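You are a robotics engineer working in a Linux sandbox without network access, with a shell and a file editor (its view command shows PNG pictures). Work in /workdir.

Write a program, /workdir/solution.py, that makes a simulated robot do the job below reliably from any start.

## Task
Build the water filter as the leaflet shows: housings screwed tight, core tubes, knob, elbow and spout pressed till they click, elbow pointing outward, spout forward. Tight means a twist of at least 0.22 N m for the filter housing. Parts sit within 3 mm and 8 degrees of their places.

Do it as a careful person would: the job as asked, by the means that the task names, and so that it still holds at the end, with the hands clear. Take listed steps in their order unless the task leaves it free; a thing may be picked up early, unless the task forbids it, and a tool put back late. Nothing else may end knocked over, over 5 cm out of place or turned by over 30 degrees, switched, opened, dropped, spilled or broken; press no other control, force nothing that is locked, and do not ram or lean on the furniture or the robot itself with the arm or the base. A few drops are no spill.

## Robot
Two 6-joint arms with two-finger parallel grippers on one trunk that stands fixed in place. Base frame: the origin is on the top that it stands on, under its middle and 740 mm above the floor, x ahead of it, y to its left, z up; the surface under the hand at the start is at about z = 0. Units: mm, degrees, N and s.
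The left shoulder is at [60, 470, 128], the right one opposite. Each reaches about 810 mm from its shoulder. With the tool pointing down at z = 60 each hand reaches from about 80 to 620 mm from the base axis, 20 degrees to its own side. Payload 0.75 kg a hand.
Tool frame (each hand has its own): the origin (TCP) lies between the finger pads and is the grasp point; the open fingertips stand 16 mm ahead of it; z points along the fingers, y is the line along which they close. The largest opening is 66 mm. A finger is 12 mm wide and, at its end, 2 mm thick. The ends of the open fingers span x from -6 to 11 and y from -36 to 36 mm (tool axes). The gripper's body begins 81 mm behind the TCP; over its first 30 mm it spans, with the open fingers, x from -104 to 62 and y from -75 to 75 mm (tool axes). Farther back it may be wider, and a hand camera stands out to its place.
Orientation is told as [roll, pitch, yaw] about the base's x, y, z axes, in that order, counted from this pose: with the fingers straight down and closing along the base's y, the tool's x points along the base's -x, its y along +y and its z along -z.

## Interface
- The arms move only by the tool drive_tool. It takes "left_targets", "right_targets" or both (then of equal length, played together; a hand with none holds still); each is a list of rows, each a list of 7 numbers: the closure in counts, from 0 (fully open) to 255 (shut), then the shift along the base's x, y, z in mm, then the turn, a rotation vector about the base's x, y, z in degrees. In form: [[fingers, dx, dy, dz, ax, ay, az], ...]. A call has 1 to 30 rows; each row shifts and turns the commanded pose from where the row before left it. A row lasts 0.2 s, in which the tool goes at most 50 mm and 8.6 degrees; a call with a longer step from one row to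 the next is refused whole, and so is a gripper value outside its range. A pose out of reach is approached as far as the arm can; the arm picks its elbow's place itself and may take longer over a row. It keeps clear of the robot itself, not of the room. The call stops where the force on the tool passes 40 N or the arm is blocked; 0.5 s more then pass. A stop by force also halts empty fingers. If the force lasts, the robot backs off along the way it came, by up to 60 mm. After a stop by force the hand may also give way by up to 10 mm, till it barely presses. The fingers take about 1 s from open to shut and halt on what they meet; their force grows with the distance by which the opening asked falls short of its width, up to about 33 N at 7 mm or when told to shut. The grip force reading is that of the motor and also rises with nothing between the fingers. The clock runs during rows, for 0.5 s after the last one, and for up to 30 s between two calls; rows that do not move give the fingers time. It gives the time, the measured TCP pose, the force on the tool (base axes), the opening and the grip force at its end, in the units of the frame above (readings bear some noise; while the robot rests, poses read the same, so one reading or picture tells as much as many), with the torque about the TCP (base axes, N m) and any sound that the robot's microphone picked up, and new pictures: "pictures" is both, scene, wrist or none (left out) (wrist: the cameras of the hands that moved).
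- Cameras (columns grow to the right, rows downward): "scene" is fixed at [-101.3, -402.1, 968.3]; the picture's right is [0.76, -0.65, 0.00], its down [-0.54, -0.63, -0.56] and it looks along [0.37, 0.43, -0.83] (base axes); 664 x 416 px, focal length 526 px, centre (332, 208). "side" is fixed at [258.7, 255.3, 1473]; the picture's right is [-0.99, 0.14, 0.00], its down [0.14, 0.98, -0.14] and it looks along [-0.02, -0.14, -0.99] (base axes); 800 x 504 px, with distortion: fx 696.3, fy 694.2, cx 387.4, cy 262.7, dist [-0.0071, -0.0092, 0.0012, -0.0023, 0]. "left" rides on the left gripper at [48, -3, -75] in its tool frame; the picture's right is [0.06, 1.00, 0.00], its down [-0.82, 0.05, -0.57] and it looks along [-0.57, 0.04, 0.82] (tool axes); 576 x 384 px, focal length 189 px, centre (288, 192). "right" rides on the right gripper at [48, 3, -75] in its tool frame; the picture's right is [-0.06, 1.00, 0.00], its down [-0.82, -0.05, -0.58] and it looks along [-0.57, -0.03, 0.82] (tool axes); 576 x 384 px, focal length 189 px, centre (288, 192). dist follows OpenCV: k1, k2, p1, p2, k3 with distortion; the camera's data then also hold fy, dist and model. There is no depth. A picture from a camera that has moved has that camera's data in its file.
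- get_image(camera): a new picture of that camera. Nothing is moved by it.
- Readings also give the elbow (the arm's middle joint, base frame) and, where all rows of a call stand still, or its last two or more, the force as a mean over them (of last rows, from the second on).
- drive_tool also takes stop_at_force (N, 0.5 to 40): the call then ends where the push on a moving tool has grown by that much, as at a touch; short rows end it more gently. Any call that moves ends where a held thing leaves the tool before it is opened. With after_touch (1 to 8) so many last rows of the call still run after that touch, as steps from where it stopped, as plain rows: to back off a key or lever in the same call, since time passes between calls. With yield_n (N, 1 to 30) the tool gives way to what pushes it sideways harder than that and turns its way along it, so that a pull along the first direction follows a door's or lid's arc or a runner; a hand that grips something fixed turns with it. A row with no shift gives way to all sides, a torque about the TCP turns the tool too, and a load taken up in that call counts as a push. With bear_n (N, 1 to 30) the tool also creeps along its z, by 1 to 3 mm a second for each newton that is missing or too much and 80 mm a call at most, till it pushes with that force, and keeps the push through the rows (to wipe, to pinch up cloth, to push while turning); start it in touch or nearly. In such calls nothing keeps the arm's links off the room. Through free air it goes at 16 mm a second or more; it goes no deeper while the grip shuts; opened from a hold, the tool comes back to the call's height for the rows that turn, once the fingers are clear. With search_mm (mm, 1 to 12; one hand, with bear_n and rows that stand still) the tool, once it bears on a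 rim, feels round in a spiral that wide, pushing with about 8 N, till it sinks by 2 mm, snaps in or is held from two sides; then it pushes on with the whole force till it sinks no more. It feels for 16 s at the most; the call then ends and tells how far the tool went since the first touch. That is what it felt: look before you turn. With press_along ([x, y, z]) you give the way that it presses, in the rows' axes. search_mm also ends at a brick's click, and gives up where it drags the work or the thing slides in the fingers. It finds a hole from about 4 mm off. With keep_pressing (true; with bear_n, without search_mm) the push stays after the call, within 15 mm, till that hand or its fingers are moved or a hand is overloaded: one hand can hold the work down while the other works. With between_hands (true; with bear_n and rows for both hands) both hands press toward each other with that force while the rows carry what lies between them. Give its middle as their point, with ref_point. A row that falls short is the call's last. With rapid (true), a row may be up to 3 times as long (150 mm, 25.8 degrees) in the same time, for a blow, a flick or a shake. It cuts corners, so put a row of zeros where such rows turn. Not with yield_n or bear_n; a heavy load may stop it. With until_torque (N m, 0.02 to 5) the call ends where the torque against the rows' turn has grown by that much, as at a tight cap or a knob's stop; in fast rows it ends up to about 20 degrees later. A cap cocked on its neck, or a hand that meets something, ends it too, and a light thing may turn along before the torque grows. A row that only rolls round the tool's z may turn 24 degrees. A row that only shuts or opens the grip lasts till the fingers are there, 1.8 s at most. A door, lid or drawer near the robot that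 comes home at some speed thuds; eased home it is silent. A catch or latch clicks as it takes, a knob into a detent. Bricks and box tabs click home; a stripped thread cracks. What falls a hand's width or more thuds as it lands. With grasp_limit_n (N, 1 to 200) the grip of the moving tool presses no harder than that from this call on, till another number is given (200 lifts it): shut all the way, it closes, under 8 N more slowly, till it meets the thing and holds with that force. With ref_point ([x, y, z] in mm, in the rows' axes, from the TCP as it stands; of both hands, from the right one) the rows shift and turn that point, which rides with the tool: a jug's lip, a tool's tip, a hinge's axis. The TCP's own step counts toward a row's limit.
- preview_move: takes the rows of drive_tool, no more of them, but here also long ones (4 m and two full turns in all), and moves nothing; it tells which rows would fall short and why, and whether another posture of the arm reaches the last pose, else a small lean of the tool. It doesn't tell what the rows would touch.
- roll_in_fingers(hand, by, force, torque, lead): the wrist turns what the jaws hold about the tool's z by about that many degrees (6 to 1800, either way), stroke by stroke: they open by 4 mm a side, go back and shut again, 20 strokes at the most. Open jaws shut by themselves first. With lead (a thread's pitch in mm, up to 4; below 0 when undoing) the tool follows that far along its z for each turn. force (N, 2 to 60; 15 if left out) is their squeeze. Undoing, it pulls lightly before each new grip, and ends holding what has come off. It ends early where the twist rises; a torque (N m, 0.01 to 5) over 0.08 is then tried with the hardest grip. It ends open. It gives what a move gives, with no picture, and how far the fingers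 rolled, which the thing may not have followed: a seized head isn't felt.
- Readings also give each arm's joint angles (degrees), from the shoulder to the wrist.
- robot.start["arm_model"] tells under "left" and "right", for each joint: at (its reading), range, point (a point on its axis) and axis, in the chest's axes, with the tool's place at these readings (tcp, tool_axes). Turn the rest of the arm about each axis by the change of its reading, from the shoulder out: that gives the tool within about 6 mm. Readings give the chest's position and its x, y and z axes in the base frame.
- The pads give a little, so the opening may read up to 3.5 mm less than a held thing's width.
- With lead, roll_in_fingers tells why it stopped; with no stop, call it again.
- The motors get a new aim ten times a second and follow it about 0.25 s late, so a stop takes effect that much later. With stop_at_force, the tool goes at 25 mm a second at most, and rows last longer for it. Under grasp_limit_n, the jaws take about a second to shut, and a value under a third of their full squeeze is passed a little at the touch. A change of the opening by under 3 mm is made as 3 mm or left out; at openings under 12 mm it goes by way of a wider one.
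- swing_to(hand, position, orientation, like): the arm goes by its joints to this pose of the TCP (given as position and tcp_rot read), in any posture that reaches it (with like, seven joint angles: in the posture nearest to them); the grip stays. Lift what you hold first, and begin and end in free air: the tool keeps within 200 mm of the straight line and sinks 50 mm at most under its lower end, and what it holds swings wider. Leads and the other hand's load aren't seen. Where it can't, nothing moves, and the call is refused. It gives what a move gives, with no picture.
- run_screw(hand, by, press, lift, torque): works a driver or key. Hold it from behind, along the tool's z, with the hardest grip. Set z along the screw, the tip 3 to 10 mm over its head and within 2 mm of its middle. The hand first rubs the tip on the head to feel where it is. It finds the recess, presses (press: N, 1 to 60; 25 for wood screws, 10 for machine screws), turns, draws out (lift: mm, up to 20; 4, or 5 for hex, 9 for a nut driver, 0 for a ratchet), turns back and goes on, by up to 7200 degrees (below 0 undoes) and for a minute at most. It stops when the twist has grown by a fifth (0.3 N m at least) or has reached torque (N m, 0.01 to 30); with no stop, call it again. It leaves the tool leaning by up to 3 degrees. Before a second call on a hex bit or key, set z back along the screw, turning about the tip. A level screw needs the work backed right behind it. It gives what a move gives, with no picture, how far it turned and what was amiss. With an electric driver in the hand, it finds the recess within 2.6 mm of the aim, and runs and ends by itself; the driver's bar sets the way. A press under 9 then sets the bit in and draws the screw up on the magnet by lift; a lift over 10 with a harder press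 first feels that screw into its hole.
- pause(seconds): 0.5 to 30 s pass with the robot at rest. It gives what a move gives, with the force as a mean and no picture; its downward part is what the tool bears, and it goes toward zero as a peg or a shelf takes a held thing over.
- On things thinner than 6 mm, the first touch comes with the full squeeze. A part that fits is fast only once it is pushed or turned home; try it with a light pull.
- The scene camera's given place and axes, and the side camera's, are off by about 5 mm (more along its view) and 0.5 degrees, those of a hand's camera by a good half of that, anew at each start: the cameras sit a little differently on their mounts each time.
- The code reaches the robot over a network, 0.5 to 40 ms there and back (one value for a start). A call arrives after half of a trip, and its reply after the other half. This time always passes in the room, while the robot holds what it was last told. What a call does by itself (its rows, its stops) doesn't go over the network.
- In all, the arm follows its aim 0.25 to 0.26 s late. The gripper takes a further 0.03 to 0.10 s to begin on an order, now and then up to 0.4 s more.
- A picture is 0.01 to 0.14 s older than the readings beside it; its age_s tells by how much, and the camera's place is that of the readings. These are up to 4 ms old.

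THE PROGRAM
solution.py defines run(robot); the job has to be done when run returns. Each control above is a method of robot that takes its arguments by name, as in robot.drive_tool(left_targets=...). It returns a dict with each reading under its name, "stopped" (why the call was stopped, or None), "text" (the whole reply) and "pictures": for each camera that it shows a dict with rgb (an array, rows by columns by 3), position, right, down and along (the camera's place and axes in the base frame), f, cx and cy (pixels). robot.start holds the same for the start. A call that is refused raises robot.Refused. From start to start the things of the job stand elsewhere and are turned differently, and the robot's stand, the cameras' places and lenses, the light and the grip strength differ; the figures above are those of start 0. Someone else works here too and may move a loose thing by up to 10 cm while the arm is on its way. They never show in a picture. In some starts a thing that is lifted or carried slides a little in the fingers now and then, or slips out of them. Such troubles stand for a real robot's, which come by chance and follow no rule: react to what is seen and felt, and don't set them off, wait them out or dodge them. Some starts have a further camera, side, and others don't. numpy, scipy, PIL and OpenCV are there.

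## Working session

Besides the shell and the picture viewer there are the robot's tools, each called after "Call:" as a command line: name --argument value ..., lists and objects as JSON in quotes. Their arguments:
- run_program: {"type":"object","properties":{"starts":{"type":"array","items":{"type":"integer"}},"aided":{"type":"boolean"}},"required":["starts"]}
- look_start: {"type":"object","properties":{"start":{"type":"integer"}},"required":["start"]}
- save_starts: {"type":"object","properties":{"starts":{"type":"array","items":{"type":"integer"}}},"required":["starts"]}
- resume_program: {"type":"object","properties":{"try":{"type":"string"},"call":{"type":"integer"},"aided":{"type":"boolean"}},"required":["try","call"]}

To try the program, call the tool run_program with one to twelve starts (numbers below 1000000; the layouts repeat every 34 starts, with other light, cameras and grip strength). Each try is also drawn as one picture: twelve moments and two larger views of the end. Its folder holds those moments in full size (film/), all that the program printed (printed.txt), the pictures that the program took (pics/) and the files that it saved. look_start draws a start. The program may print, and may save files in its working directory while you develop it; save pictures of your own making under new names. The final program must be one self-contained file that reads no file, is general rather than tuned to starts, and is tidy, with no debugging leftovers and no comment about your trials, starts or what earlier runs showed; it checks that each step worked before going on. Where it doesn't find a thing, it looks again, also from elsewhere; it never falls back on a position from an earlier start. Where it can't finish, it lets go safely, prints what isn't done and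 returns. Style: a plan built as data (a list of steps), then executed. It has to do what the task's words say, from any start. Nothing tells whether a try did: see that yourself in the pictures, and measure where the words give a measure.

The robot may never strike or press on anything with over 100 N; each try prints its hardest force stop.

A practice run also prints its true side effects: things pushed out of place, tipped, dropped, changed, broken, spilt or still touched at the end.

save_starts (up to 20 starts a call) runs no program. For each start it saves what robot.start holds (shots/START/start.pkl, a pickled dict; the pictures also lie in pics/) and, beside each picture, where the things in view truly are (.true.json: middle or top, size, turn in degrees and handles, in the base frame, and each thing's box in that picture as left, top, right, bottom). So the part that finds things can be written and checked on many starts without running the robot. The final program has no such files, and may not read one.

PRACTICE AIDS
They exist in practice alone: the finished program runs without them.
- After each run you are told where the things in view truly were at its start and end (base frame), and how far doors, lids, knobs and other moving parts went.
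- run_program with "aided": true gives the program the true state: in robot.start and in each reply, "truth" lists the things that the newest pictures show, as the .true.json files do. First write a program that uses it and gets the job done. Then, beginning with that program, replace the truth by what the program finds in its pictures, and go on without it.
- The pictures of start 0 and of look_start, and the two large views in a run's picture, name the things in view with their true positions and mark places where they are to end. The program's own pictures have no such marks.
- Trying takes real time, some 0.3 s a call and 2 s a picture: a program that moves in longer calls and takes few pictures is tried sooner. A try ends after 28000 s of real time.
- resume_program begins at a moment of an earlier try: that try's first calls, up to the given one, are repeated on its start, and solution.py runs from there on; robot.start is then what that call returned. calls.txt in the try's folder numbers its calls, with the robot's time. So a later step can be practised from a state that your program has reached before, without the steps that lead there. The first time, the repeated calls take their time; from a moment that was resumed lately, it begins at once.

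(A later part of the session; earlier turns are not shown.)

```bash
cd /workdir && cat src/place.py src/sight.py
```

```text
# ---------------------------------------------------------------- the work place

BASE_LOOKS = [(0, 40, 210, 0), (50, 90, 180, 15), (90, 10, 210, -10), (0, -20, 230, -15),
              (-50, 100, 180, 20), (-90, 10, 210, -10), (0, 160, 180, 30)]
TABLE_LOOKS = [((300, 430), -80, 0, 240, -8), ((400, 290), -50, 20, 230, 0), ((130, 220), 0, 0, 230, -8), ((420, 130), 30, 20, 230, 0)]
SEARCH_ORDER = ("ring", "tube", "housing", "green cartridge", "black cartridge", "white cartridge",
                "disc", "valve", "strainer", "knob", "elbow", "spout")
NEAR_LOOKS = [(0, 50, 190, 0), (70, 70, 170, 5), (-70, 70, 170, 5), (0, -40, 200, -15), (0, 140, 160, 15)]
OUTER_LOOK = ((300, 600), 60, 20, 230, 0)


class Failure(Exception):
    """A step did not work out."""


class Workplace:
    """What is known of the table and of the cameras that look at it."""

    def __init__(self, robot):
        self.robot = robot
        self.arms = [Arm(robot, hand) for hand in HANDS]
        self.fixtures = robot_fixtures(self.arms)
        self.base, self.rack = Body("base", base_solids()), Body("rack", rack_solids())
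        self.leaflet = Body("leaflet", leaflet_solids())
        self.parts, self.surroundings = [], None
        self.white, self.chance = {}, np.random.default_rng(0)

    def things(self, without=()):
        """All that stands on the table."""
        known = [self.base, self.rack, self.leaflet, *self.parts]
        held = [arm.part for arm in self.arms]
        return [body for body in known if body.T is not None and body not in without and body not in held]

    def standing(self, without=()):
        """All that a hand has to keep clear of, but for the other arm."""
        return self.things(without) + self.fixtures + [self.surroundings] * (self.surroundings is not None)

    def obstacles(self, arm):
        return self.standing() + [other.body() for other in self.arms if other is not arm]

    def parking(self, arm):
        return hand_pose((290, arm.kin.shoulder[1] + 30 * arm.side, 290))

    def busy(self):
        """The arms that are not parked."""
        return [arm for arm in self.arms if arm.part or np.linalg.norm(arm.T[:3, 3] - self.parking(arm)[:3, 3]) > 40]

    def park(self, arms):
        for arm in self.busy():
            if arm in arms:
                arm.follow(route(arm, self.parking(arm), self.obstacles(arm)))

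    def nearest_arm(self, point):
        """The arm that gets most easily to a point."""
        return min(self.arms, key=lambda arm: abs(np.linalg.norm(point[:2] - arm.kin.shoulder[:2]) - 330))

    def go(self, arm, goal, picture=False):
        """Move an arm through free air, with the other one out of its way."""
        self.park([other for other in self.arms if other is not arm])
        arm.follow(route(arm, goal, self.obstacles(arm)), picture)

    def view(self, camera, reply):
        """A picture with its true camera pose, in which the robot is blanked out."""
        arm = next((arm for arm in self.arms if arm.hand == camera), None)
        view = View(reply["pictures"][camera], arm and arm.T @ arm.mount, self.white.get(camera, (100, 100, 100)))
        hide_bodies(view, self.fixtures + [other.body() for other in self.arms if other is not arm])
        if arm:
            hide_fingers(view, arm.T, arm.width)
            view.arm, view.readings = arm, arm.q - arm.offset
        return view

    def look_at(self, arm, point, bearing, back, height, tilt):
        """A hand camera's view of a point, from a bearing that is counted from the way the arm reaches there."""
        shoulder = arm.kin.shoulder[:2]
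        facing = (turn(EZ, heading(point - shoulder) + bearing * arm.side) @ EX)[:2]
        place = np.clip(point - back * facing, (120, -600), (450, 600))
        for radius in sorted(range(200, 520, 20), key=lambda r: abs(r - np.linalg.norm(place - shoulder))):
            p = shoulder + radius * unit(place - shoulder)
            goal = hand_pose((*p, height), heading(place + 120 * facing - p), tilt)
            q = arm.kin.inverse(goal)
            if (arm.allows(q) and q[2] > 35 and self_clearance(arm, goal[None], q[None])[0] > 15
                    and clearances(self.fixtures, goal[None], hand_spheres(FULL_OPENING)).min() > 20):
                self.go(arm, goal, picture=True)
                return [self.view(arm.hand, arm.reply)]
        return []

    def fixed_views(self):
        views = []
        for camera in ("scene", "side"):
            if camera in self.robot.start["pictures"]:
                view = self.view(camera, self.robot.get_image(camera=camera))
                view.balance(table_colour([view]))
                views.append(view)
        return views

    def survey(self):
        for arm in self.arms:
            arm.swing(self.parking(arm))
        fixed = self.fixed_views()
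        likeness, self.base.T = candidates(Overhead(fixed, step=5), self.base.moved(np.eye(4)), range(0, 360, 5), 1)[0]
        trace("base", likeness, self.base.T[:3, 3], heading(self.base.T[:3, 0]))  # dbg
        views, of_base = list(fixed), []
        for arm in self.arms:
            own = []
            for point, *look in [OUTER_LOOK] * int(arm.side > 0) + TABLE_LOOKS:
                own += self.look_at(arm, np.array(point) * (1, arm.side), *look)
            for look in BASE_LOOKS:
                of_base += self.look_at(arm, self.base.T[:2, 3], *look)
            own += [view for view in of_base if view.arm is arm]
            self.white[arm.hand] = table_colour(own)
            for view in own:
                view.balance(self.white[arm.hand])
            arm.mount = fit_mount(own, arm.mount, arm.width)
            views += own
        sightings = []
        for view in of_base:
            arm = view.arm
            view.T = arm.kin.forward(view.readings + arm.offset) @ arm.mount
            T, agreed, count = locate(view, self.base, [], 30 if sum(s[0] is arm for s in sightings) < 3 else 12)
            trace("sighting", arm.hand, int(agreed), count, difference(T, self.base.T))  # dbg
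            if count > 100 and agreed > 0.62 * count:
                sightings.append((arm, view.readings, inv(view.T) @ T))
                self.base.T = calibrate(self.arms, self.base, sightings)
        for view in views[len(fixed):]:
            view.T = view.arm.kin.forward(view.readings + view.arm.offset) @ view.arm.mount
        for view in fixed:
            T = fit([view], self.base, [], (5, 5, 8, 0.5, 0.5, 0.5), widths=(7, 5, 3, 2, 1.5),
                    place=lambda x: view.T @ inv(nudged(view.T, x)) @ self.base.T)[0]
            view.T = self.base.T @ inv(T) @ view.T
        return views

    def find_furniture(self, views):
        """Find the rack and the leaflet."""
        overhead = Overhead(views, step=5)
        overhead.explain([self.base])
        guesses = candidates(overhead, self.rack.moved(np.eye(4)), range(0, 180, 5), 2)
        tried = [examine(views, self.rack.moved(T @ spun(half)), [self.base], (8, 8, 0.5, 0.2, 0.2, 3), (7, 4, 2.5, 2))
                 for _, T in guesses for half in (0, 180)]
        score, self.rack.T = max(tried, key=lambda found: found[0])
        guess = self.leaflet.moved(at(545, 80))
        poses = spread(guess.T, range(-90, 91, 6), range(-300, 301, 8), range(-10, 11, 5))
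        guess.T = sweep(views[:2] + nearest_views(views[2:], guess, 3), guess, [], poses)
        self.leaflet.T = examine(views, guess, [], (8, 8, 0.5, 0.2, 0.5, 3))[1]
        trace("rack", score, self.rack.T[:3, 3], heading(self.rack.T[:3, 0]), "leaflet", self.leaflet.T[:3, 3])  # dbg

    def move(self, body, T):
        """Note a new pose of the base or the rack, and of the parts that it bears."""
        for part in self.parts:
            borne = body.solids[0].gap(apply(inv(body.T), [(*apply(part.T, part.centre)[:2], 4)]))[0] < 0
            if part.seat is not None and body is self.base:
                part.T = T @ part.seat
            elif borne and part in self.things():
                part.T = T @ inv(body.T) @ part.T
        body.T = T

    def find_again(self, arm, body):
        """Look for the base or the rack round the place where it stood."""
        views = [view for look in BASE_LOOKS[:3] for view in self.look_at(arm, body.T[:2, 3], *look[:2], 240, look[3])]
        shifts = np.arange(-112, 113, 4.0)
        guess = sweep(views[:2], body, [], spread(body.T, shifts, shifts, np.arange(-30, 31, 2.0)))
        score, T = examine(views, body.moved(guess), [], (5, 5, 0.5, 0.2, 0.2, 3), (7, 4, 2.5, 2))
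        trace("again", body.name, score, difference(T, body.T))  # dbg
        if score > 0.35:
            self.move(body, at(*T[:2, 3]) @ spun(heading(T[:3, 0])))

    def level(self, point):
        """Height of the top that lies under a point."""
        for body, top in ((self.base, BASE_TOP), (self.rack, RACK_TOP)):
            if body.solids[0].gap(apply(inv(body.T), [(point[0], point[1], top - 3)]))[0] < 0:
                return top
        return 0.0

    def racked(self, kind):
        """Where the rack holds parts of a kind."""
        if kind.name == "spout":
            return [self.rack.T @ at(*RACK_PEG, RACK_TOP) @ spun(yaw) for yaw in range(0, 360, 20)]
        return [self.rack.T @ at(*place) for place in {"ring": RACK_RINGS, "tube": RACK_TUBES}.get(kind.name, [])]

    def resting(self, overhead, kind, rest, count):
        """Where parts of a kind seem to rest in some way, each with its likeness."""
        turns = [0] if kind.round and abs(rest[2, 2]) > 0.9 else ALL_TURNS
        part = Part(kind, rest)
        return [(likeness, at(0, 0, self.level(apply(T, part.centre))) @ T)
                for likeness, T in candidates(overhead, part, turns, count) if likeness > 0.25]

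    def weigh(self, views, kind, likeness, guess):
        """How well some views bear out a guessed part, and its refined pose."""
        if is_shiny(kind.solids[0]):
            score, T = examine(views, Part(kind, guess), self.things(), (6, 6, 4, 5, 5, 8))
            return score + 0.8 * np.clip(likeness - 0.55, -0.1, 0.15), T
        tried = [examine(views, Part(kind, guess), self.things())]
        if not kind.round and 0.18 < tried[0][0] < 0.6:
            tried += [examine(views, Part(kind, guess @ spun(yaw)), self.things()) for yaw in range(30, 360, 30)]
        return max(tried, key=lambda option: option[0])

    def discover(self, overhead, kind, wanted, least=0.38):
        """Add up to so many parts of a kind, from those that the views show and that are not yet known."""
        tried, found = [], []
        for rest in [None] + kind.rests:
            guesses = [(0.55, T) for T in self.racked(kind)] if rest is None else self.resting(overhead, kind, rest, wanted + 8)
            for likeness, guess in guesses:
                if sum(score > 0.62 for score, _ in found) < wanted:
                    tried.append(self.weigh(overhead.views, kind, likeness, guess))
                    found = []
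                    for score, T in sorted(tried, key=lambda option: -option[0]):
                        part = Part(kind, T)
                        rivals = [other for other in self.parts if other in self.things()] + [other for _, other in found]
                        if score > least and not any(overlap(part, rival) for rival in rivals):
                            found.append((score, part))
            if sum(score > (0.62 if rest is not None else 0.45) for score, _ in found) >= wanted:
                break
        trace("discover", kind.name, [(round(float(a), 2), *apply(p.T, p.centre).round().astype(int).tolist()) for a, p in found[:5]], np.sort([a for a, _ in tried])[::-1][:8])  # dbg
        parts = [part for _, part in found[:wanted]]
        self.parts += parts
        overhead.explain(parts)
        return parts

    def find_parts(self, views, needed):
        overhead = Overhead(views)
        overhead.explain(self.things() + self.fixtures)
        self.surroundings = Surroundings(overhead)
        overhead.explain_surroundings()
        for name in SEARCH_ORDER:
            if name in needed:
                self.discover(overhead, KINDS[name], needed.count(name))

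    def search_near(self, kind, point):
        """Look for a part within about a hand's length of a point."""
        views = []
        for look in NEAR_LOOKS:
            views += self.look_at(self.nearest_arm(point), point[:2], *look)
            if len(views) > 1:
                overhead = Overhead(views, (point[:2] - 200, point[:2] + 200))
                overhead.explain(self.things() + self.fixtures)
                if self.discover(overhead, kind, 1, 0.55 if len(views) < 4 else 0.42):
                    return True
        return False

    def search_table(self, kind):
        """Look for a part all over the table."""
        views = []
        for arm in self.arms:
            for point, *look in [OUTER_LOOK] * int(arm.side > 0) + TABLE_LOOKS:
                views += self.look_at(arm, np.array(point) * (1, arm.side) + self.chance.uniform(-40, 40, 2), *look)
            views += self.look_at(arm, self.base.T[:2, 3], *BASE_LOOKS[0])
        self.park(self.arms)
        overhead = Overhead(self.fixed_views() + views)
        overhead.explain(self.things() + self.fixtures)
        overhead.explain_surroundings()
        guesses = self.discover(overhead, kind, 3, 0.2)
        self.parts = [part for part in self.parts if part not in guesses]
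        return any(self.search_near(kind, apply(guess.T, guess.centre)) for guess in guesses)


# ---------------------------------------------------------------- the cameras

FINGER_OUTLINE = np.array([(21.1, 29.8, -48), (8.3, 0.5, 16.8), (-1.4, 0, 15.3), (-27.2, 7.1, -56)])


def finger_outline(width, side):
    """Corners of one finger's silhouette, in the tool frame."""
    return (FINGER_OUTLINE + (0, width / 2, 0)) * (1, side, 1)


def table_colour(views):
    """The usual colour of the work top in some views of one camera."""
    x, y = np.meshgrid(np.arange(60, 480, 12.0), np.arange(-400, 400, 12.0))
    points, samples = np.c_[x.ravel(), y.ravel(), 0 * x.ravel()], []
    for view in views:
        pixels = view.project(points)
        samples.append(view.colours(pixels[view.sees(pixels)]) * view.white)
    samples = np.vstack(samples)
    plain = (samples.min(1) > 0.6 * samples.max(1)) & (samples.mean(1) > 40)
    return np.percentile(samples[plain], 45, axis=0) if plain.sum() > 20 else views[0].white


def hide_fingers(view, tool, width):
    for side in (1, -1):
        corners = view.project(apply(tool, finger_outline(width, side)))
        border = view.middle[0] + 400 * side
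        polygon = np.vstack([(border, corners[0, 1] - 25), corners, (corners[3, 0], 500), (border, 500)]).astype(np.int32)
        cv2.fillPoly(view.usable, [polygon], 0)
        cv2.polylines(view.usable, [polygon], True, 0, 5)


def hide_bodies(view, bodies):
    h, w = view.usable.shape
    u, v = np.meshgrid(np.arange(4, w, 8.0), np.arange(4, h, 8.0))
    covered = (cast(bodies, view.eye, view.rays(np.c_[u.ravel(), v.ravel()]))[2] >= 0).reshape(u.shape).astype(np.uint8)
    view.usable[cv2.resize(cv2.dilate(covered, np.ones((3, 3))), (w, h), interpolation=cv2.INTER_NEAREST) > 0] = 0


def fit_mount(views, mount, width):
    """A hand camera's true pose in its tool frame, from the outline of the fingers. Returns it and how sure it is."""
    view = copy.copy(views[0])
    view.image, view.T = np.median([v.image for v in views], axis=0), mount
    points, ways = [], []
    for side in (1, -1):
        corners = finger_outline(width, side)
        for a, b, shares in zip(corners, corners[1:], ((0.15, 0.93, 16), (0.25, 0.75, 4), (0.06, 0.9, 16))):
            points.append(a + np.linspace(*shares)[:, None] * (b - a))
            ways += [side * unit(b - a)] * shares[2]
    points, x = np.vstack(points), np.zeros(6)
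    for reach in (16, 10, 5, 3, 2):
        view.T = nudged(mount, x)
        pixels = view.project(points)
        along = view.project(points + 0.2 * np.array(ways)) - pixels
        normal = np.c_[-along[:, 1], along[:, 0]] / np.linalg.norm(along, axis=1, keepdims=True)
        shifts = np.arange(-reach, reach + 0.1, 0.5)
        grey = {d: view.colours(pixels + (shifts[:, None, None] + d) * normal).mean(-1) for d in (-2, -1, 1, 2)}
        shift, height = peaks((grey[1] - grey[-1]) * (grey[-2] < 0.45 * grey[2]), shifts)
        found = pixels + shift[:, None] * normal
        x, information = solve(lambda y: np.sum((view.pixels(apply(inv(nudged(mount, y)), points)) - found) * normal, axis=1),
                               2.0 * (height > 0.12), x, (3, 3, 3, 0.3, 0.3, 0.3), 0.3 * reach)
    trace("mount", x, np.mean(height > 0.12))  # dbg
    return nudged(mount, x)


def locate(view, body, others, reach):
    """A body's pose as one hand camera sees it, when the camera's aim may be off by reach pixels."""
    coarse = view.blurred(1.2)
    edges, shifts = Edges(coarse, body, others, 5, stride=2), np.arange(-reach, reach + 1, 3) / view.f
    turns = Rotation.from_rotvec([(a, b, roll) for a in shifts for b in shifts for roll in np.radians((-6, -3, 0, 3, 6))]).as_matrix()
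    poses = view.T @ np.array([pose(R) for R in turns]) @ inv(view.T) @ body.T
    best = body.moved(poses[edges.support(poses).argmax()])
    return fit([view], best, others, (20, 20, 20, 8, 8, 8), widths=(6, 4, 3, 2, 1.5, 1.5))


def calibrate(arms, base, sightings):
    """Fit the joints' offsets and the base's place to sightings of it: (arm, joint readings, base's pose in the camera)."""
    def place(x):
        return nudged(base.T, np.array([x[0], x[1], 0, 0, 0, x[2]]))

    def misses(x):
        offsets = dict(zip(arms, x[3:].reshape(-1, 6)))
        return np.concatenate([difference(arm.kin.forward(q + offsets[arm]) @ arm.mount @ seen, place(x), (0, 0, BASE_TOP))
                               / (1, 1, 1, 0.35, 0.35, 0.3) for arm, q, seen in sightings])

    x = np.r_[0, 0, 0, np.concatenate([arm.offset for arm in arms])]
    for scale in (30, 8, 3, 3):
        x, _ = solve(misses, 1.0, x, [12, 12, 3] + [2, 0.8, 0.8, 4, 2.5, 4] * len(arms), scale)
    for arm, offset in zip(arms, x[3:].reshape(-1, 6)):
        arm.offset = offset
    trace("calibrated", len(sightings), x, misses(x).reshape(-1, 6).std(0))  # dbg
    return place(x)
```

```bash
cd /workdir && cat src/find.py src/view.py
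```

```text
# ---------------------------------------------------------------- finding things

TABLE_AREA = ((-30.0, -470.0), (720.0, 660.0))
ALL_TURNS, HEIGHTS = range(0, 360, 12), (6.0, 16.0, 29.0, 48.0, 70.0, 116.0)


def tinged(colours):
    """Colours with their hue stressed over their brightness."""
    return 2.2 * colours - 1.2 * colours.mean(-1, keepdims=True)


class Overhead:
    """Plan views of an area, made from several views; at each height the things that end there show sharply."""

    def __init__(self, views, area=TABLE_AREA, step=2.5):
        self.views, self.step, self.layers, self.known = views, step, {}, []
        self.x, self.y = np.meshgrid(*(np.arange(a, b, step) for a, b in zip(*area)), indexing="ij")

    def layer(self, z):
        """Colour and smoothness of the plane at a height, and where it is seen at all."""
        if z not in self.layers:
            points = np.stack([self.x, self.y, z + 0 * self.x], -1).astype(np.float32)
            values, coarseness = [], []
            for view in self.views:
                local = (points - view.eye.astype(np.float32)) @ view.T[:3, :3].astype(np.float32)
                pixels = view.pixels(local)
                grain = np.einsum("ijk,ijk->ij", local, local) / view.f / max(view.eye[2] - z, 1)
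                values.append(cv2.remap(view.textured(), pixels.astype(np.float32), None, cv2.INTER_LINEAR))
                coarseness.append(np.where(view.sees(pixels) & (local[..., 2] > 20) & (grain < 6), grain, np.inf))
            best = np.argsort(coarseness, axis=0)[:5]
            seen = np.isfinite(np.take_along_axis(np.array(coarseness), best, 0))
            ranked = np.sort(np.where(seen[..., None], np.take_along_axis(np.array(values), best[..., None], 0), np.inf), axis=0)
            count = seen.sum(0)[None, ..., None]
            middle = (np.take_along_axis(ranked, np.maximum(count - 1, 0) // 2, 0) + np.take_along_axis(ranked, count // 2, 0))[0] / 2
            self.layers[z] = np.where(count[0] > 0, middle, 1).astype(np.float32), count[0, ..., 0] > 0
        return self.layers[z]

    def under(self, body, margin):
        """Where a body stands, or within a margin of it."""
        covered = np.zeros(self.x.shape, np.uint8)
        for solid in body.solids:
            corners = apply(body.T @ solid.frame, solid.outline(np.zeros(3), 6.0)[0])
            if corners[:, 2].min() < 60:
                cells = np.rint((corners[:, :2] - (self.x[0, 0], self.y[0, 0])) / self.step).astype(np.int32)
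                cv2.fillConvexPoly(covered, cv2.convexHull(cells[:, ::-1].copy()), 1)
        size = 2 * int(margin / self.step) + 1
        return cv2.dilate(covered, cv2.getStructuringElement(cv2.MORPH_ELLIPSE, (size, size))) > 0

    def explain(self, bodies):
        """From now on, take what looks like these bodies in their places for bare table."""
        self.known += [(self.under(body, 6), body.name) for body in bodies]

    def surroundings(self):
        """All wide areas that look unlike the table and are not yet explained."""
        colours = self.unexplained(HEIGHTS[0])[..., :3]
        grey = np.maximum(colours.mean(-1), 0.05)
        odd = ((grey < 0.62) | (np.ptp(colours, axis=-1) > 0.22 * grey)).astype(np.uint8)
        disc = cv2.getStructuringElement(cv2.MORPH_ELLIPSE, (int(75 / self.step) | 1,) * 2)
        return cv2.morphologyEx(cv2.blur(255 * odd, (int(30 / self.step),) * 2) // 150, cv2.MORPH_OPEN, disc)

    def explain_surroundings(self):
        """From now on, pass over the surroundings."""
        disc = cv2.getStructuringElement(cv2.MORPH_ELLIPSE, (int(36 / self.step) | 1,) * 2)
        self.known.append((cv2.dilate(self.surroundings(), disc) > 0, "surroundings"))

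    def unexplained(self, z):
        image = self.layer(z)[0].copy()
        hue = image[..., :3] / np.maximum(image[..., :3].mean(-1, keepdims=True), 0.05)
        for covered, name in self.known:
            if name == "rack":
                covered = covered & (np.linalg.norm(hue - np.divide(WOOD, np.mean(WOOD)), axis=-1) < 0.27)
            elif name == "base":
                covered = covered & (np.ptp(hue, axis=-1) < 0.6)
            image[covered] = 1
        return image


class Surroundings:
    """What lies round the work, such as trays and bins: a low obstacle of unknown shape."""

    T, centre, reach, height = np.eye(4), np.zeros(3), 2000.0, 45.0

    def __init__(self, overhead):
        self.corner, self.step = np.array([overhead.x[0, 0], overhead.y[0, 0]]), overhead.step
        self.distance = cv2.distanceTransform(1 - overhead.surroundings(), cv2.DIST_L2, 3) * overhead.step

    def gap(self, points, within=None):
        cells = np.clip(np.rint((points[:, :2] - self.corner) / self.step).astype(int), 0, np.array(self.distance.shape) - 1)
        return np.hypot(self.distance[cells[:, 0], cells[:, 1]], np.maximum(points[:, 2] - self.height, 0))


def overlap(part, other):
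    """Whether two parts would take up much the same room."""
    return np.mean(other.gap(apply(part.T, part_spheres(part)[:, :3])) < 1.5) > 0.2 or (
        part.kind is other.kind and np.linalg.norm(apply(part.T, part.centre) - apply(other.T, other.centre)) < 0.6 * part.reach)


def stencil(body, step):
    """A body's plan view with a margin of table: colours, weights, and the usual height of what shows."""
    half = int((np.hypot(*apply(body.T, body.centre)[:2]) + body.reach + 12) / step)
    x, y = np.meshgrid(*[(np.arange(-2 * half - 1, 2 * half + 1) + 0.5) * step / 2] * 2, indexing="ij")
    rays = np.c_[x.ravel(), y.ravel(), np.full(x.size, -5000.0)]
    depth, colours, who = cast([body], np.array([0, 0, 5000.0]), rays / np.linalg.norm(rays, axis=1, keepdims=True))
    size = (2 * half + 1,) * 2
    covered = (who == 0).reshape(x.shape).astype(np.float32)
    shade = 1 - 0.5 * (1 - covered) * cv2.GaussianBlur(covered, (0, 0), 10 / step)
    colours = cv2.GaussianBlur(colours.reshape(*x.shape, 3).astype(np.float32) * shade[..., None], (0, 0), 3 / step)
    inside = cv2.resize(covered, size, interpolation=cv2.INTER_AREA)
    weights = cv2.dilate(inside, cv2.getStructuringElement(cv2.MORPH_ELLIPSE, (11, 11) if is_shiny(body.solids[0]) else (7, 7)))
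    return cv2.resize(colours, size, interpolation=cv2.INTER_AREA), weights / weights.sum(), np.percentile(5000 - depth[who == 0], 60)


def candidates(overhead, body, turns, count):
    """The likeliest poses of a body that rests on a top as its own pose says, each with its likeness."""
    colours, weights, height = stencil(body, overhead.step)
    half, image = len(weights) // 2, overhead.unexplained(min(HEIGHTS, key=lambda z: abs(z - height)))
    if is_shiny(body.solids[0]):
        image, colours = image[..., 3:], np.maximum(4 * cv2.GaussianBlur(colours, (0, 0), 1.4)[..., :1] - 3, 0.7)
    else:
        image, colours = tinged(image[..., :3]), tinged(colours)
    usual = np.tensordot(weights, colours, 2)
    energy = np.sum(weights[..., None] * (colours - usual) ** 2)
    powers = np.dstack([image, np.sum(image ** 2, axis=-1)])
    best, yaws = np.full(overhead.x.shape, -np.inf), np.zeros(overhead.x.shape)
    for yaw in turns:
        turning = cv2.getRotationMatrix2D((half, half), yaw, 1)
        pattern = cv2.warpAffine(np.dstack([weights[..., None] * (colours - usual), weights]), turning, weights.shape)
        means = cv2.filter2D(powers, -1, pattern[..., -1] / pattern[..., -1].sum())
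        shared = sum(cv2.filter2D(image[..., c], -1, pattern[..., c]) for c in range(len(usual)))
        scatter = means[..., -1] + np.sum(0.3 * (means[..., :-1] - usual) ** 2 - means[..., :-1] ** 2, axis=-1)
        likeness = 2 * shared / (energy + scatter)
        yaws[likeness > best], best = yaw, np.maximum(best, likeness)
    found = []
    for _ in range(count):
        k = np.unravel_index(best.argmax(), best.shape)
        found.append((best[k], at(overhead.x[k], overhead.y[k]) @ spun(yaws[k]) @ body.T))
        best[np.hypot(overhead.x - overhead.x[k], overhead.y - overhead.y[k]) < max(0.5 * body.reach, 12)] = -np.inf
    return found


def sweep(views, body, others, poses):
    """Of many poses near the body's own, the one whose edges the views bear out best."""
    sets = [Edges(view.blurred(1.2), body, others, 4, stride=1.5) for view in views]
    support = [sum(len(edges) * edges.support(some) for edges in sets) for some in np.array_split(poses, len(poses) // 1000 + 1)]
    return poses[np.concatenate(support).argmax()]


def spread(T, xs, ys, yaws=(0,)):
    """A pose shifted over a grid, and turned about its own upright."""
    turned = [pose(turn(EZ, yaw) @ T[:3, :3], T[:3, 3]) for yaw in yaws]
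    shifts = np.zeros((len(xs) * len(ys), 1, 4, 4))
    shifts[:, 0, :2, 3] = list(itertools.product(xs, ys))
    return (shifts + turned).reshape(-1, 4, 4)


def nearest_views(views, body, count):
    """The views that show a body largest."""
    middle, ranked = apply(body.T, body.centre), []
    around = middle + 0.6 * body.reach * np.vstack([np.zeros(3), np.eye(3), -np.eye(3)])
    for view in views:
        share = np.mean(view.sees(view.project(around)))
        if share > 0.5 and (middle - view.eye) @ view.T[:3, 2] > 20:
            ranked.append((np.linalg.norm(middle - view.eye) / view.f / share ** 2, len(ranked), view))
    return [view for _, _, view in sorted(ranked)[:count]]


def hue_miss(views, body, others):
    """How far the hue that the views show on a body is from its own."""
    misses = []
    for view in views:
        middle = apply(body.T, body.centre)
        steps = np.linspace(-1, 1, 15) * view.f * body.reach / np.linalg.norm(middle - view.eye)
        pixels = view.project(middle) + np.array(list(itertools.product(steps, steps)))
        pixels = pixels[view.sees(pixels)]
        _, expected, who = cast([body, *others], view.eye, view.rays(pixels))
        seen, expected = view.colours(pixels[who == 0]) + 0.15, expected[who == 0] + 0.15
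        misses += list(np.linalg.norm(seen / seen.mean(1, keepdims=True) - expected / expected.mean(1, keepdims=True), axis=1))
    return np.median(misses) if misses else 1.0


def examine(views, body, others, prior=(4, 4, 0.7, 0.3, 0.3, 6), widths=(4, 2.5, 2)):
    """Fit a guessed pose to the views that show it best. Returns how well they bear it out (0 to 1), and the pose."""
    views = nearest_views(views, body, 4)
    T, agreed, count = fit(views, body, others, prior, widths=widths, slack=1.3)
    return agreed / (count + 12) * np.clip(2 - hue_miss(views, body.moved(T), others) / 0.25, 0, 1), T


# ---------------------------------------------------------------- pictures and edge fitting

def camera_pose(picture):
    axes = np.array([picture["right"], picture["down"], picture["along"]], float).T
    return pose(Rotation.from_matrix(axes).as_matrix(), picture["position"])


class View:
    """A picture without distortion, scaled so that the table is (1, 1, 1), with its camera's pose T."""

    def __init__(self, picture, T=None, white=(1.0, 1.0, 1.0)):
        self.f, self.middle = float(picture["f"]), np.array([picture["cx"], picture["cy"]], float) - 0.5
        self.T = camera_pose(picture) if T is None else T
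        rgb = np.ascontiguousarray(picture["rgb"])
        if picture.get("dist") is not None:
            lens = np.array([[self.f, 0, self.middle[0]], [0, picture.get("fy", self.f), self.middle[1]], [0, 0, 1]])
            square = lens.copy()
            square[1, 1] = self.f
            rgb = cv2.undistort(rgb, lens, np.array(picture["dist"], float), None, square)
        self.white = np.array(white, np.float32)
        self.image = cv2.GaussianBlur(rgb.astype(np.float32), (0, 0), 0.6) / self.white
        self.usable = np.zeros(rgb.shape[:2], np.uint8)
        self.usable[2:-2, 2:-2] = 1

    @property
    def eye(self):
        return self.T[:3, 3]

    def balance(self, white):
        self.image, self.white = self.image * (self.white / white).astype(np.float32), np.array(white, np.float32)

    def blurred(self, pixels):
        other = copy.copy(self)
        other.image = cv2.GaussianBlur(self.image, (0, 0), pixels)
        return other

    def textured(self):
        """The picture with a fourth channel, which is 1 where it is smooth and 0.7 where it is not."""
        grey = self.image.mean(-1)
        broad = cv2.GaussianBlur(grey, (0, 0), 2.5)
        detail = np.abs(cv2.GaussianBlur(grey, (0, 0), 0.7) - broad) / np.maximum(broad, 0.5)
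        return np.dstack([self.image, 1 - np.minimum(6 * cv2.GaussianBlur(detail, (0, 0), 1.5), 0.3)])

    def pixels(self, local):
        return self.middle + self.f * local[..., :2] / np.maximum(local[..., 2:], 1.0)

    def project(self, points):
        return self.pixels((np.asarray(points, float) - self.eye) @ self.T[:3, :3])

    def rays(self, pixels):
        d = np.c_[(pixels - self.middle) / self.f, np.ones(len(pixels))] @ self.T[:3, :3].T
        return d / np.linalg.norm(d, axis=1, keepdims=True)

    def on_plane(self, pixels, z):
        d = self.rays(np.atleast_2d(np.asarray(pixels, float)))
        return self.eye + d * ((z - self.eye[2]) / np.minimum(d[:, 2:], -1e-3))

    def sees(self, pixels):
        h, w = self.usable.shape
        u, v = np.rint(np.clip(pixels[..., 0], 0, w - 1)), np.rint(np.clip(pixels[..., 1], 0, h - 1))
        return self.usable[v.astype(int), u.astype(int)] > 0

    def colours(self, pixels):
        flat = np.clip(pixels.reshape(-1, 2), -5, 5000).astype(np.float32)
        grid = np.zeros((-(-max(len(flat), 1) // 1024) * 1024, 2), np.float32)
        grid[:len(flat)] = flat
        out = cv2.remap(self.image, grid.reshape(-1, 1024, 2), None, cv2.INTER_LINEAR, borderMode=cv2.BORDER_REPLICATE)
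        return out.reshape(-1, 3)[:len(flat)].reshape(*pixels.shape[:-1], 3)


def peaks(profiles, shifts, preference=1.0):
    """Place and height of the best peak of each column; the rows are half a pixel apart."""
    inner = profiles[1:-1]
    worth = np.minimum(inner, 2.0) * ((inner >= profiles[:-2]) & (inner > profiles[2:])) * preference
    row, column = worth.argmax(0) + 1, np.arange(profiles.shape[1])
    a, b, c = (profiles[row + k, column] for k in (-1, 0, 1))
    return shifts[row] + 0.25 * np.clip((a - c) / np.minimum(a - 2 * b + c, -1e-6), -1, 1), b * (worth.max(0) > 0)


class Edges:
    """The edges of one body that a view should show, with the change of colour expected across each."""

    def __init__(self, view, body, others=(), spacing=2.5, stride=1.0):
        self.view, self.body, self.stride = view, body, stride
        points, ways, owner = body.outline(view.eye, spacing / view.f)
        world = apply(body.T, points)
        pixels = view.project(world)
        along = view.project(world + 0.2 * ways @ body.T[:3, :3].T) - pixels
        keep = view.sees(pixels) & ((world - view.eye) @ view.T[:3, 2] > 15) & (np.abs(along).sum(1) > 1e-4)
        points, owner, world, pixels, along = points[keep], owner[keep], world[keep], pixels[keep], along[keep]
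        normal = np.c_[-along[:, 1], along[:, 0]] / np.linalg.norm(along, axis=1, keepdims=True)
        n, scene = len(points), [body, *others]
        offsets = np.array([-0.1, 0.1, -1.3, 1.3])[:, None, None]
        depth, colour, who = cast(scene, view.eye, view.rays((pixels + offsets * normal).reshape(-1, 2)))
        depth, colour, who = depth.reshape(4, n), np.minimum(colour, 255 / view.white).reshape(4, n, 3), who.reshape(4, n)
        far = np.linalg.norm(world - view.eye, axis=1)
        radius = np.array([getattr(s, "radius", 0.0) for s in body.solids])[owner]
        slack = 1.0 + 0.004 * far + 1.3 * np.sqrt(0.2 * radius * far / view.f)
        mine = ((np.abs(depth[:2] - far) < slack) & (who[:2] == 0)).any(0) & (depth[:2].min(0) > far - slack)
        fine, change = colour[1] - colour[0], colour[3] - colour[2]
        size = np.linalg.norm(change, axis=1)
        plain = (size > 0.17) & (np.sum(fine * change, axis=1) > 0.4 * size ** 2)
        rim = (who[0] != who[1]) | (np.abs(depth[0] - depth[1]) > 2 * slack + 2)
        shiny = np.array([is_shiny(solid) for solid in body.solids])[owner]
        vague = rim & (shiny | ((size < 0.4) & (np.ptp(change, axis=1) < 0.12) & (colour[2].min(1) > 0.6)))
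        size[vague], change[vague] = 0.25, 0.25 / np.sqrt(3)
        normal[vague & (depth[1] < depth[0])] *= -1
        keep = mine & (vague | (plain & ~shiny)) & (rim | np.array([solid.creases for solid in body.solids])[owner])
        self.points, self.normal, self.owner, self.size = points[keep], normal[keep], owner[keep], size[keep]
        self.change, self.unknown = change[keep] / size[keep, None], vague[keep]
        self.found, self.weight = pixels[keep], np.zeros(keep.sum())

    def __len__(self):
        return len(self.points)

    def strength(self, pixels):
        """How well the picture shows the expected step at these pixels (edges on the last axis but one)."""
        beyond = self.view.colours(pixels + self.stride * self.normal)
        step = beyond - self.view.colours(pixels - self.stride * self.normal)
        signed = np.sum(step * self.change, axis=-1)
        signed -= 0.5 * np.linalg.norm(step - signed[..., None] * self.change, axis=-1)
        if self.unknown.any():
            some = self.unknown
            outside = pixels[..., some, None, :] + self.normal[some, None] * (self.stride + np.array([[1.2], [2.6]]))
            rough = np.linalg.norm(self.view.colours(outside) - beyond[..., some, None, :], axis=-1).max(-1)
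            signed[..., some] = np.linalg.norm(step[..., some, :], axis=-1) - 0.02 - rough
        return signed / (0.1 + 0.3 * self.size) * self.view.sees(pixels)

    def support(self, poses):
        """Share of the edges that the picture shows, for each of several poses of the body."""
        if not len(self):
            return np.zeros(len(poses))
        poses = inv(self.view.T) @ np.asarray(poses)
        local = self.points @ poses[:, :3, :3].transpose(0, 2, 1) + poses[:, None, :3, 3]
        return np.clip(self.strength(self.view.pixels(local)), -0.3, 1).mean(1)

    def match(self, T, width):
        """Look across each edge for its place in the picture, with the body at T."""
        if not len(self):
            return
        pixels = self.view.project(apply(T, self.points))
        shifts = np.arange(-width - 0.5, width + 0.75, 0.5)
        profile = self.strength(pixels + shifts[:, None, None] * self.normal)
        shift, height = peaks(profile, shifts, np.exp(-0.5 * (shifts[1:-1, None] / width) ** 2))
        self.found, self.weight = pixels + shift[:, None] * self.normal, np.clip((height - 0.15) / 0.6, 0, 1)

    def misses(self, T, camera=None):
        """Pixel distance of each matched edge from the model's, with the body at T."""
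        relative = inv(self.view.T if camera is None else camera) @ T
        return np.sum((self.view.pixels(apply(relative, self.points)) - self.found) * self.normal, axis=1)

    def agreement(self, T, slack):
        return float(np.sum(np.minimum(2 * self.weight, 1) * (np.abs(self.misses(T)) < slack)))


def solve(misses, weights, x, prior, scale, rounds=3):
    """Robust Gauss-Newton: make misses(x) small, with x known to within prior of zero."""
    x, known = np.array(x, float), np.diag(1.0 / np.asarray(prior, float) ** 2)
    steps = np.diag(np.minimum(np.asarray(prior, float), 1.0) * 1e-3)
    r = misses(x)
    J = np.array([(misses(x + s) - r) / s.sum() for s in steps]).T
    for _ in range(rounds):
        w = weights / (1 + (r / scale) ** 2) ** 2
        information = (J.T * w) @ J + known
        change = -np.linalg.solve(information, J.T @ (w * r) + known @ x)
        x, r = x + change, r + J @ change
    return x, information


def fit(views, body, others, prior, begin=None, widths=(4, 2.5, 1.5, 1.5), place=None, slack=1.0):
    """Refine a body's pose on the edges in the views. Returns the pose, and the count of edges that agree and in all."""
    place = place or (lambda x: nudged(body.T, x, body.centre))
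    x = np.zeros(len(prior)) if begin is None else begin
    for turn_index, width in enumerate(widths):
        if turn_index != len(widths) - 1:
            sets = [e for e in (Edges(v, body.moved(place(x)), others) for v in views) if len(e)]
        if not sets:
            return body.T, 0.0, 0
        for edges in sets:
            edges.match(place(x), width)
        x, _ = solve(lambda y: np.concatenate([e.misses(place(y)) for e in sets]),
                     np.concatenate([e.weight for e in sets]), x, prior, 0.6 * width, 4)
    return place(x), sum(e.agreement(place(x), slack) for e in sets), sum(len(e) for e in sets)
```

```bash
cd /workdir && cat src/shapes.py lab.py t9.py tr.sh sh.py build.py
```

```text
# ---------------------------------------------------------------- solids and bodies

class Tube:
    """A cylinder along its frame's z, hollow if bore > 0. Colours are relative to the table's.
    Pictures are searched for its edges if it has edges, and for more than its outline if it has creases."""

    def __init__(self, radius, z0, z1, colour, bore=0.0, frame=np.eye(4), inside=None, side=None, edges=True, creases=True):
        self.radius, self.z0, self.z1, self.bore, self.frame = radius, z0, z1, bore, frame
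        self.edges, self.creases = edges, creases
        self.colour = np.array(colour, float)
        self.side = self.colour if side is None else np.array(side, float)
        self.inside = 0.3 * self.colour if inside is None else np.array(inside, float)
        self.centre = apply(frame, (0, 0, (z0 + z1) / 2))
        self.reach = np.hypot(radius, (z1 - z0) / 2)
        self.back = inv(frame)

    def cast(self, o, d):
        """Distance, colour and normal where each ray first meets the solid."""
        n = len(d)
        best, colour, normal = np.full(n, np.inf), np.zeros((n, 3)), np.zeros((n, 3))
        a = d[:, 0] ** 2 + d[:, 1] ** 2 + 1e-12
        b = o[0] * d[:, 0] + o[1] * d[:, 1]
        for r, way, tint in ((self.radius, -1, self.side), (self.bore, 1, self.inside)):
            if r > 0:
                root = b * b - a * (o[0] ** 2 + o[1] ** 2 - r * r)
                t = (-b + way * np.sqrt(np.maximum(root, 0))) / a
                z = o[2] + t * d[:, 2]
                hit = (root > 0) & (t > 0) & (z >= self.z0) & (z <= self.z1) & (t < best)
                best[hit], colour[hit] = t[hit], tint
                normal[hit, :2] = -way * (o[:2] + t[hit, None] * d[hit, :2]) / r
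        if not self.z0 <= o[2] <= self.z1:
            z, up = (self.z1, 1) if o[2] > self.z1 else (self.z0, -1)
            t = (z - o[2]) / np.where(np.abs(d[:, 2]) < 1e-9, 1e-9, d[:, 2])
            r = np.hypot(o[0] + t * d[:, 0], o[1] + t * d[:, 1])
            hit = (t > 0) & (r <= self.radius) & (r >= self.bore) & (t < best)
            best[hit], colour[hit], normal[hit] = t[hit], self.colour, (0, 0, up)
        return best, colour, normal

    def outline(self, eye, step):
        """Points on the solid's possible edges as seen from eye, with the edges' directions."""
        points, ways = [], []
        for r in (self.radius, self.bore):
            if r > 0:
                a = np.linspace(0, 2 * np.pi, int(np.clip(2 * np.pi * r / step, 10, 90)), endpoint=False)
                for z in (self.z0, self.z1):
                    points.append(np.c_[r * np.cos(a), r * np.sin(a), np.full(len(a), z)])
                    ways.append(np.c_[-np.sin(a), np.cos(a), 0 * a])
        far, count = np.hypot(eye[0], eye[1]), int(np.clip((self.z1 - self.z0) / step, 0, 50))
        if far > self.radius and count:
            z = self.z0 + (np.arange(count) + 0.5) / count * (self.z1 - self.z0)
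            for way in (-1, 1):
                a = np.arctan2(eye[1], eye[0]) + way * np.arccos(self.radius / far)
                points.append(np.c_[np.full(count, self.radius * np.cos(a)), np.full(count, self.radius * np.sin(a)), z])
                ways.append(np.tile(EZ, (count, 1)))
        return np.vstack(points), np.vstack(ways)

    def gap(self, p):
        """Distance of points from the solid; below zero inside. Only a thin ring counts as hollow."""
        r = np.hypot(p[:, 0], p[:, 1])
        across = np.maximum(r - self.radius, self.bore - r) if self.bore > 4 * (self.z1 - self.z0) else r - self.radius
        out = np.c_[across, np.maximum(self.z0 - p[:, 2], p[:, 2] - self.z1)]
        return np.linalg.norm(np.maximum(out, 0), axis=1) + np.minimum(out.max(1), 0)


class Box:
    """A block between two corners of its frame."""

    def __init__(self, low, high, colour, frame=np.eye(4), edges=True):
        self.low, self.high, self.colour = np.array(low, float), np.array(high, float), np.array(colour, float)
        self.frame, self.back, self.edges, self.creases = frame, inv(frame), edges, True
        self.centre = apply(frame, (self.low + self.high) / 2)
        self.reach = np.linalg.norm(self.high - self.low) / 2

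    def cast(self, o, d):
        d = np.where(np.abs(d) < 1e-9, 1e-9, d)
        a, b = (self.low - o) / d, (self.high - o) / d
        near = np.minimum(a, b)
        t, face = near.max(1), near.argmax(1)
        t = np.where((t > 0) & (t <= np.maximum(a, b).min(1)), t, np.inf)
        return t, np.tile(self.colour, (len(d), 1)), -np.eye(3)[face] * np.sign(d)

    def outline(self, eye, step):
        points, ways = [], []
        for axis in range(3):
            count = int(min((self.high[axis] - self.low[axis]) / step, 60))
            for first in (self.low, self.high):
                for second in (self.low, self.high):
                    p = np.tile(first, (count, 1))
                    p[:, axis - 1] = second[axis - 1]
                    p[:, axis] = np.linspace(self.low[axis], self.high[axis], 2 * count + 1)[1::2]
                    points.append(p)
                    ways.append(np.tile(np.eye(3)[axis], (count, 1)))
        return np.vstack(points), np.vstack(ways)

    def gap(self, p):
        out = np.maximum(self.low - p, p - self.high)
        return np.linalg.norm(np.maximum(out, 0), axis=1) + np.minimum(out.max(1), 0)


def rod(a, b, radius, colour):
    """A solid cylinder from a to b."""
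    z = unit(np.subtract(b, a))
    x = unit(np.cross(EY if abs(z[1]) < 0.9 else EX, z))
    return Tube(radius, 0, np.linalg.norm(np.subtract(b, a)), colour, frame=pose(np.c_[x, np.cross(z, x), z], a))


class Body:
    """A rigid thing made of solids, with its pose T in the robot's base frame."""

    def __init__(self, name, solids, T=None):
        self.name, self.solids, self.T = name, solids, T
        self.centre = np.mean([s.centre for s in solids], axis=0)
        self.reach = max(np.linalg.norm(s.centre - self.centre) + s.reach for s in solids)

    def moved(self, T):
        other = copy.copy(self)
        other.T = T
        return other

    def outline(self, eye, step):
        """Edge points and directions in the body's frame, and the solid that each belongs to."""
        eye = apply(inv(self.T), eye)
        points, ways, owner = [], [], []
        for index, solid in enumerate(self.solids):
            if solid.edges:
                near = apply(solid.back, eye)
                p, w = solid.outline(near, step * max(np.linalg.norm(eye - solid.centre), 40))
                points.append(apply(solid.frame, p))
                ways.append(w @ solid.frame[:3, :3].T)
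                owner.append(np.full(len(p), index))
        return np.vstack(points), np.vstack(ways), np.concatenate(owner)

    def gap(self, points, within=1e4):
        """Distance of points from the body; it is exact only where it is less than within."""
        local, least = apply(inv(self.T), points), np.full(len(points), 1e4)
        for solid in self.solids:
            away = local - solid.centre
            near = np.flatnonzero(np.einsum("ij,ij->i", away, away) < (solid.reach + within) ** 2)
            if len(near):
                least[near] = np.minimum(least[near], solid.gap(apply(solid.back, local[near])))
        return least


def cast(bodies, eye, rays):
    """Distance, shaded colour and index of the body that each ray meets first; -1 is the table."""
    depth = np.where(rays[:, 2] < -1e-3, eye[2] / np.maximum(-rays[:, 2], 1e-3), 1e5)
    colour, who = np.ones((len(rays), 3)), np.full(len(rays), -1)

    def grazing(centre, reach, among):
        to = centre - eye
        along = rays[among] @ to
        return among[(to @ to - along ** 2 < reach ** 2) & (along > -reach)]

    for index, body in enumerate(bodies):
        near = grazing(apply(body.T, body.centre), body.reach, np.arange(len(rays)))
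        for solid in body.solids if len(near) else ():
            some = grazing(apply(body.T, solid.centre), solid.reach, near)
            if len(some):
                F = body.T @ solid.frame
                t, tint, normal = solid.cast((eye - F[:3, 3]) @ F[:3, :3], rays[some] @ F[:3, :3])
                hit = np.isfinite(t) & ((t < depth[some]) | (who[some] < 0))
                some = some[hit]
                depth[some], who[some] = t[hit], index
                colour[some] = tint[hit] * (0.64 + 0.36 * np.clip(normal[hit] @ F[2, :3], -0.4, 1))[:, None]
    return depth, colour, who
"""offline: exec(open('lab.py').read())"""
import build,sys,os,json,glob
exec(compile(build.source(),'built','exec'))
open('built','w').write(build.source())
exec(open('src/dv.py').read())
from truth import things
def shot(s): return pickle.load(open(f'shots/{s}/start.pkl','rb'))
def rundir(r):
    if isinstance(r,int): r=f'{r:03d}'
    g=sorted(glob.glob(f'runs/{r}*')); return g[0]
class Done(BaseException): pass
class Replay:
    class Refused(Exception): pass
    def __init__(s,d,upto=10**9):
        s.d=d;s.L=pickle.load(open(d+'/log.pkl','rb'));s.i=0;s.upto=upto;s.files={}
        F={}
        for f in sorted(glob.glob(d+'/pics/*.png'),key=lambda f:int(os.path.basename(f).split('_')[0])): F.setdefault(os.path.basename(f)[:-4].split('_')[1],[]).append(f)
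        for i,(n,k,r,t) in enumerate(s.L):
            for c in (r.get('pictures') or {}): s.files[i,c]=F[c].pop(0)
        s.start=s.get(0)
    def get(s,i):
        r=dict(s.L[i][2])
        if r.get('pictures'): r['pictures']={c:{**p,'rgb':cv2.imread(s.files[i,c])[:,:,::-1]} for c,p in r['pictures'].items()}
        return r
    def __getattr__(s,n):
        def g(**k):
            s.i+=1;_T['n']=s.i
            if s.i>=len(s.L) or s.i>s.upto: raise Done()
            if s.L[s.i][0]!=n: print('DIVERGED',s.i,n,s.L[s.i][0]); raise Done()
            if 'refused' in s.L[s.i][2]: raise s.Refused(s.L[s.i][2]['refused'])
            return s.get(s.i)
        return g
def rgb8(im,gain=150): return np.clip(np.nan_to_num(im[:,:,::-1])*gain,0,255).astype('uint8')
def zoom(v,p,r_mm,bodies=(),others=(),size=260,gain=140):
    p=np.array(p,float);uv=v.project(p);r=v.f/max(apply(inv(v.T),p)[2],20)*r_mm;k=size/2/r
    im=np.clip(cv2.warpAffine(v.image[:,:,::-1]*(0.6+.4*v.usable[...,None]).astype('f4'),np.array([[k,0,size/2-uv[0]*k],[0,k,size/2-uv[1]*k]]),(size,size),flags=cv2.INTER_CUBIC)*gain,0,255).astype('uint8')
    for b in bodies:
        e=Edges(v,b,[o for o in list(bodies)+list(others) if o is not b])
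        if not len(e): continue
        e.match(b.T,1.5);ok=(e.weight>.2)&(abs(e.misses(b.T))<1.2)
        for q,o in zip((v.project(apply(b.T,e.points))-uv)*k+size/2,ok): cv2.circle(im,(int(q[0]*8),int(q[1]*8)),7,(0,255,0) if o else (0,0,255),-1,cv2.LINE_AA,3)
    return im
def jobfor(s):
    j=Job(Replay(rundir(SURV[s])));j.surroundings=Surroundings.__new__(Surroundings);P,j.base.T,j.rack.T,j.leaflet.T,j.surroundings.__dict__=pickle.load(open(f'v/found{s}.pkl','rb'));j.parts=[Part(KINDS[n],T) for n,T in P];return j
def surveyed(run):
    f=f'v/sv_{run}.pkl'
    j=Job(Replay(rundir(run)));V=j.survey()
    return j,V
SURV={0:'010_start0',6:'010_start6',10:'010_start10',13:'010_start13',18:'010_start18',23:'010_start23',27:'010_start27',30:'010_start30',2:'012_start2',9:'012_start9'}
def snaps(run): return pickle.load(open(rundir(run)+'/snaps.pkl','rb'))
_R={}
def restore(run,s):
    """job, arm, view at a snapshot"""
    if run not in _R: R=Replay(rundir(run));_R[run]=(R,Job(R))
    R,j=_R[run];j.white=s['white'];j.base.T,j.rack.T,j.leaflet.T=s['base'].copy(),s['rack'],s['leaflet']
    j.parts=[Part(KINDS[n],T.copy()) for n,T,_ in s['parts']]
    for p,(_,_,seat) in zip(j.parts,s['parts']): p.seat=seat
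    for a,o,m,r in zip(j.arms,s['offset'],s['mount'],s['reply']): a.offset,a.mount,a.reply,a.part=o,m,r,None
    arm=next(a for a in j.arms if a.hand==s['hand'])
    if s['held']: k,g,arm.pinch,arm.carried=s['held'];arm.part=j.parts[k];arm.grip=Grip(**{f:g[f] for f in g if f in Grip.__dataclass_fields__})
    n=max(i for i,c in R.files if c==arm.hand and i<=s['n']);arm.reply=R.get(n)
    return j,arm,j.view(arm.hand,arm.reply)
exec(open('lab.py').read())
for s in map(int,sys.argv[1:]):
    j=jobfor(s);out=[];t0=time.time()
    for st in PLAN:
        try:
            o=st.kind[:3]+':'
            for n in range(4):
                if not j.loose(st.kind): raise Failure()
                tr=j.choose(st);g,t=tr.part.kind.grasps.classes[tr.grasp[0]];o+=f"{tr.arm.hand[0]}{tr.cost:.1f}/{t}"
                if tr.stopover is None: break
                tr.part.T=tr.stopover;o+='>' if tr.stopover[2,2]>.9 else '~'
            tr.part.seat=st.pose(st.seat);tr.part.T=j.base.T@tr.part.seat;out.append(o)
        except Failure:
            out.append(o+'X')
            for p in j.loose(st.kind)[:1]: p.seat=st.pose(st.seat);p.T=j.base.T@p.seat
    print(s,round(time.time()-t0),' '.join(out),flush=True)
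#!/bin/bash
# tr.sh run [from] [to] [width]
grep -v -E "sighting|calibrated|discover|mount|\] turn |\] rack " runs/$1/trace.txt | awk -v a=${2:-0} -v b=${3:-99999} -F'[][]' '$2>=a && $2<=b' | sed -E 's/  +/ /g; s/\[ /[/g' | cut -c1-${4:-330}
"""python sh.py run call,call,... [cols] [scale] [crop]"""
exec(open('lab.py').read())
R=Replay(rundir(sys.argv[1]));calls=[int(c) for c in sys.argv[2].split(',')]
F=[(i,f) for c in calls for (i,cam),f in R.files.items() if i==c]
crop=eval(sys.argv[5]) if len(sys.argv)>5 else None
ims=[cv2.imread(f) for i,f in F];ims=[np.clip(im*(150/np.percentile(im,70)),0,255).astype('uint8') for im in ims]
mont(ims,labels=[str(i) for i,f in F],cols=int(sys.argv[3]) if len(sys.argv)>3 else 4,scale=float(sys.argv[4]) if len(sys.argv)>4 else 1,gain=1,crop=crop)
"""python build.py [extra modules] : dev build;  python build.py final : tidy build"""
import sys,os,re
CORE=[m for m in 'head kin shapes parts view arm plan sight find place job steps'.split() if os.path.exists(f'src/{m}.py')]
def source(extra=(),final=False):
    mods=CORE+([] if final else ['dev'])+list(extra)
    txt=''.join(open(m if m.endswith('.py') else f'src/{m}.py').read() for m in mods)
    if final: txt=''.join(l for l in txt.splitlines(True) if not l.rstrip().endswith('# dbg'))
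    return txt
if __name__=='__main__':
    final=sys.argv[1:]==['final']
    txt=source([] if final else sys.argv[1:],final); compile(txt,'solution.py','exec')
    open('solution.py','w').write(txt); print(len(txt.splitlines()),'lines')
```

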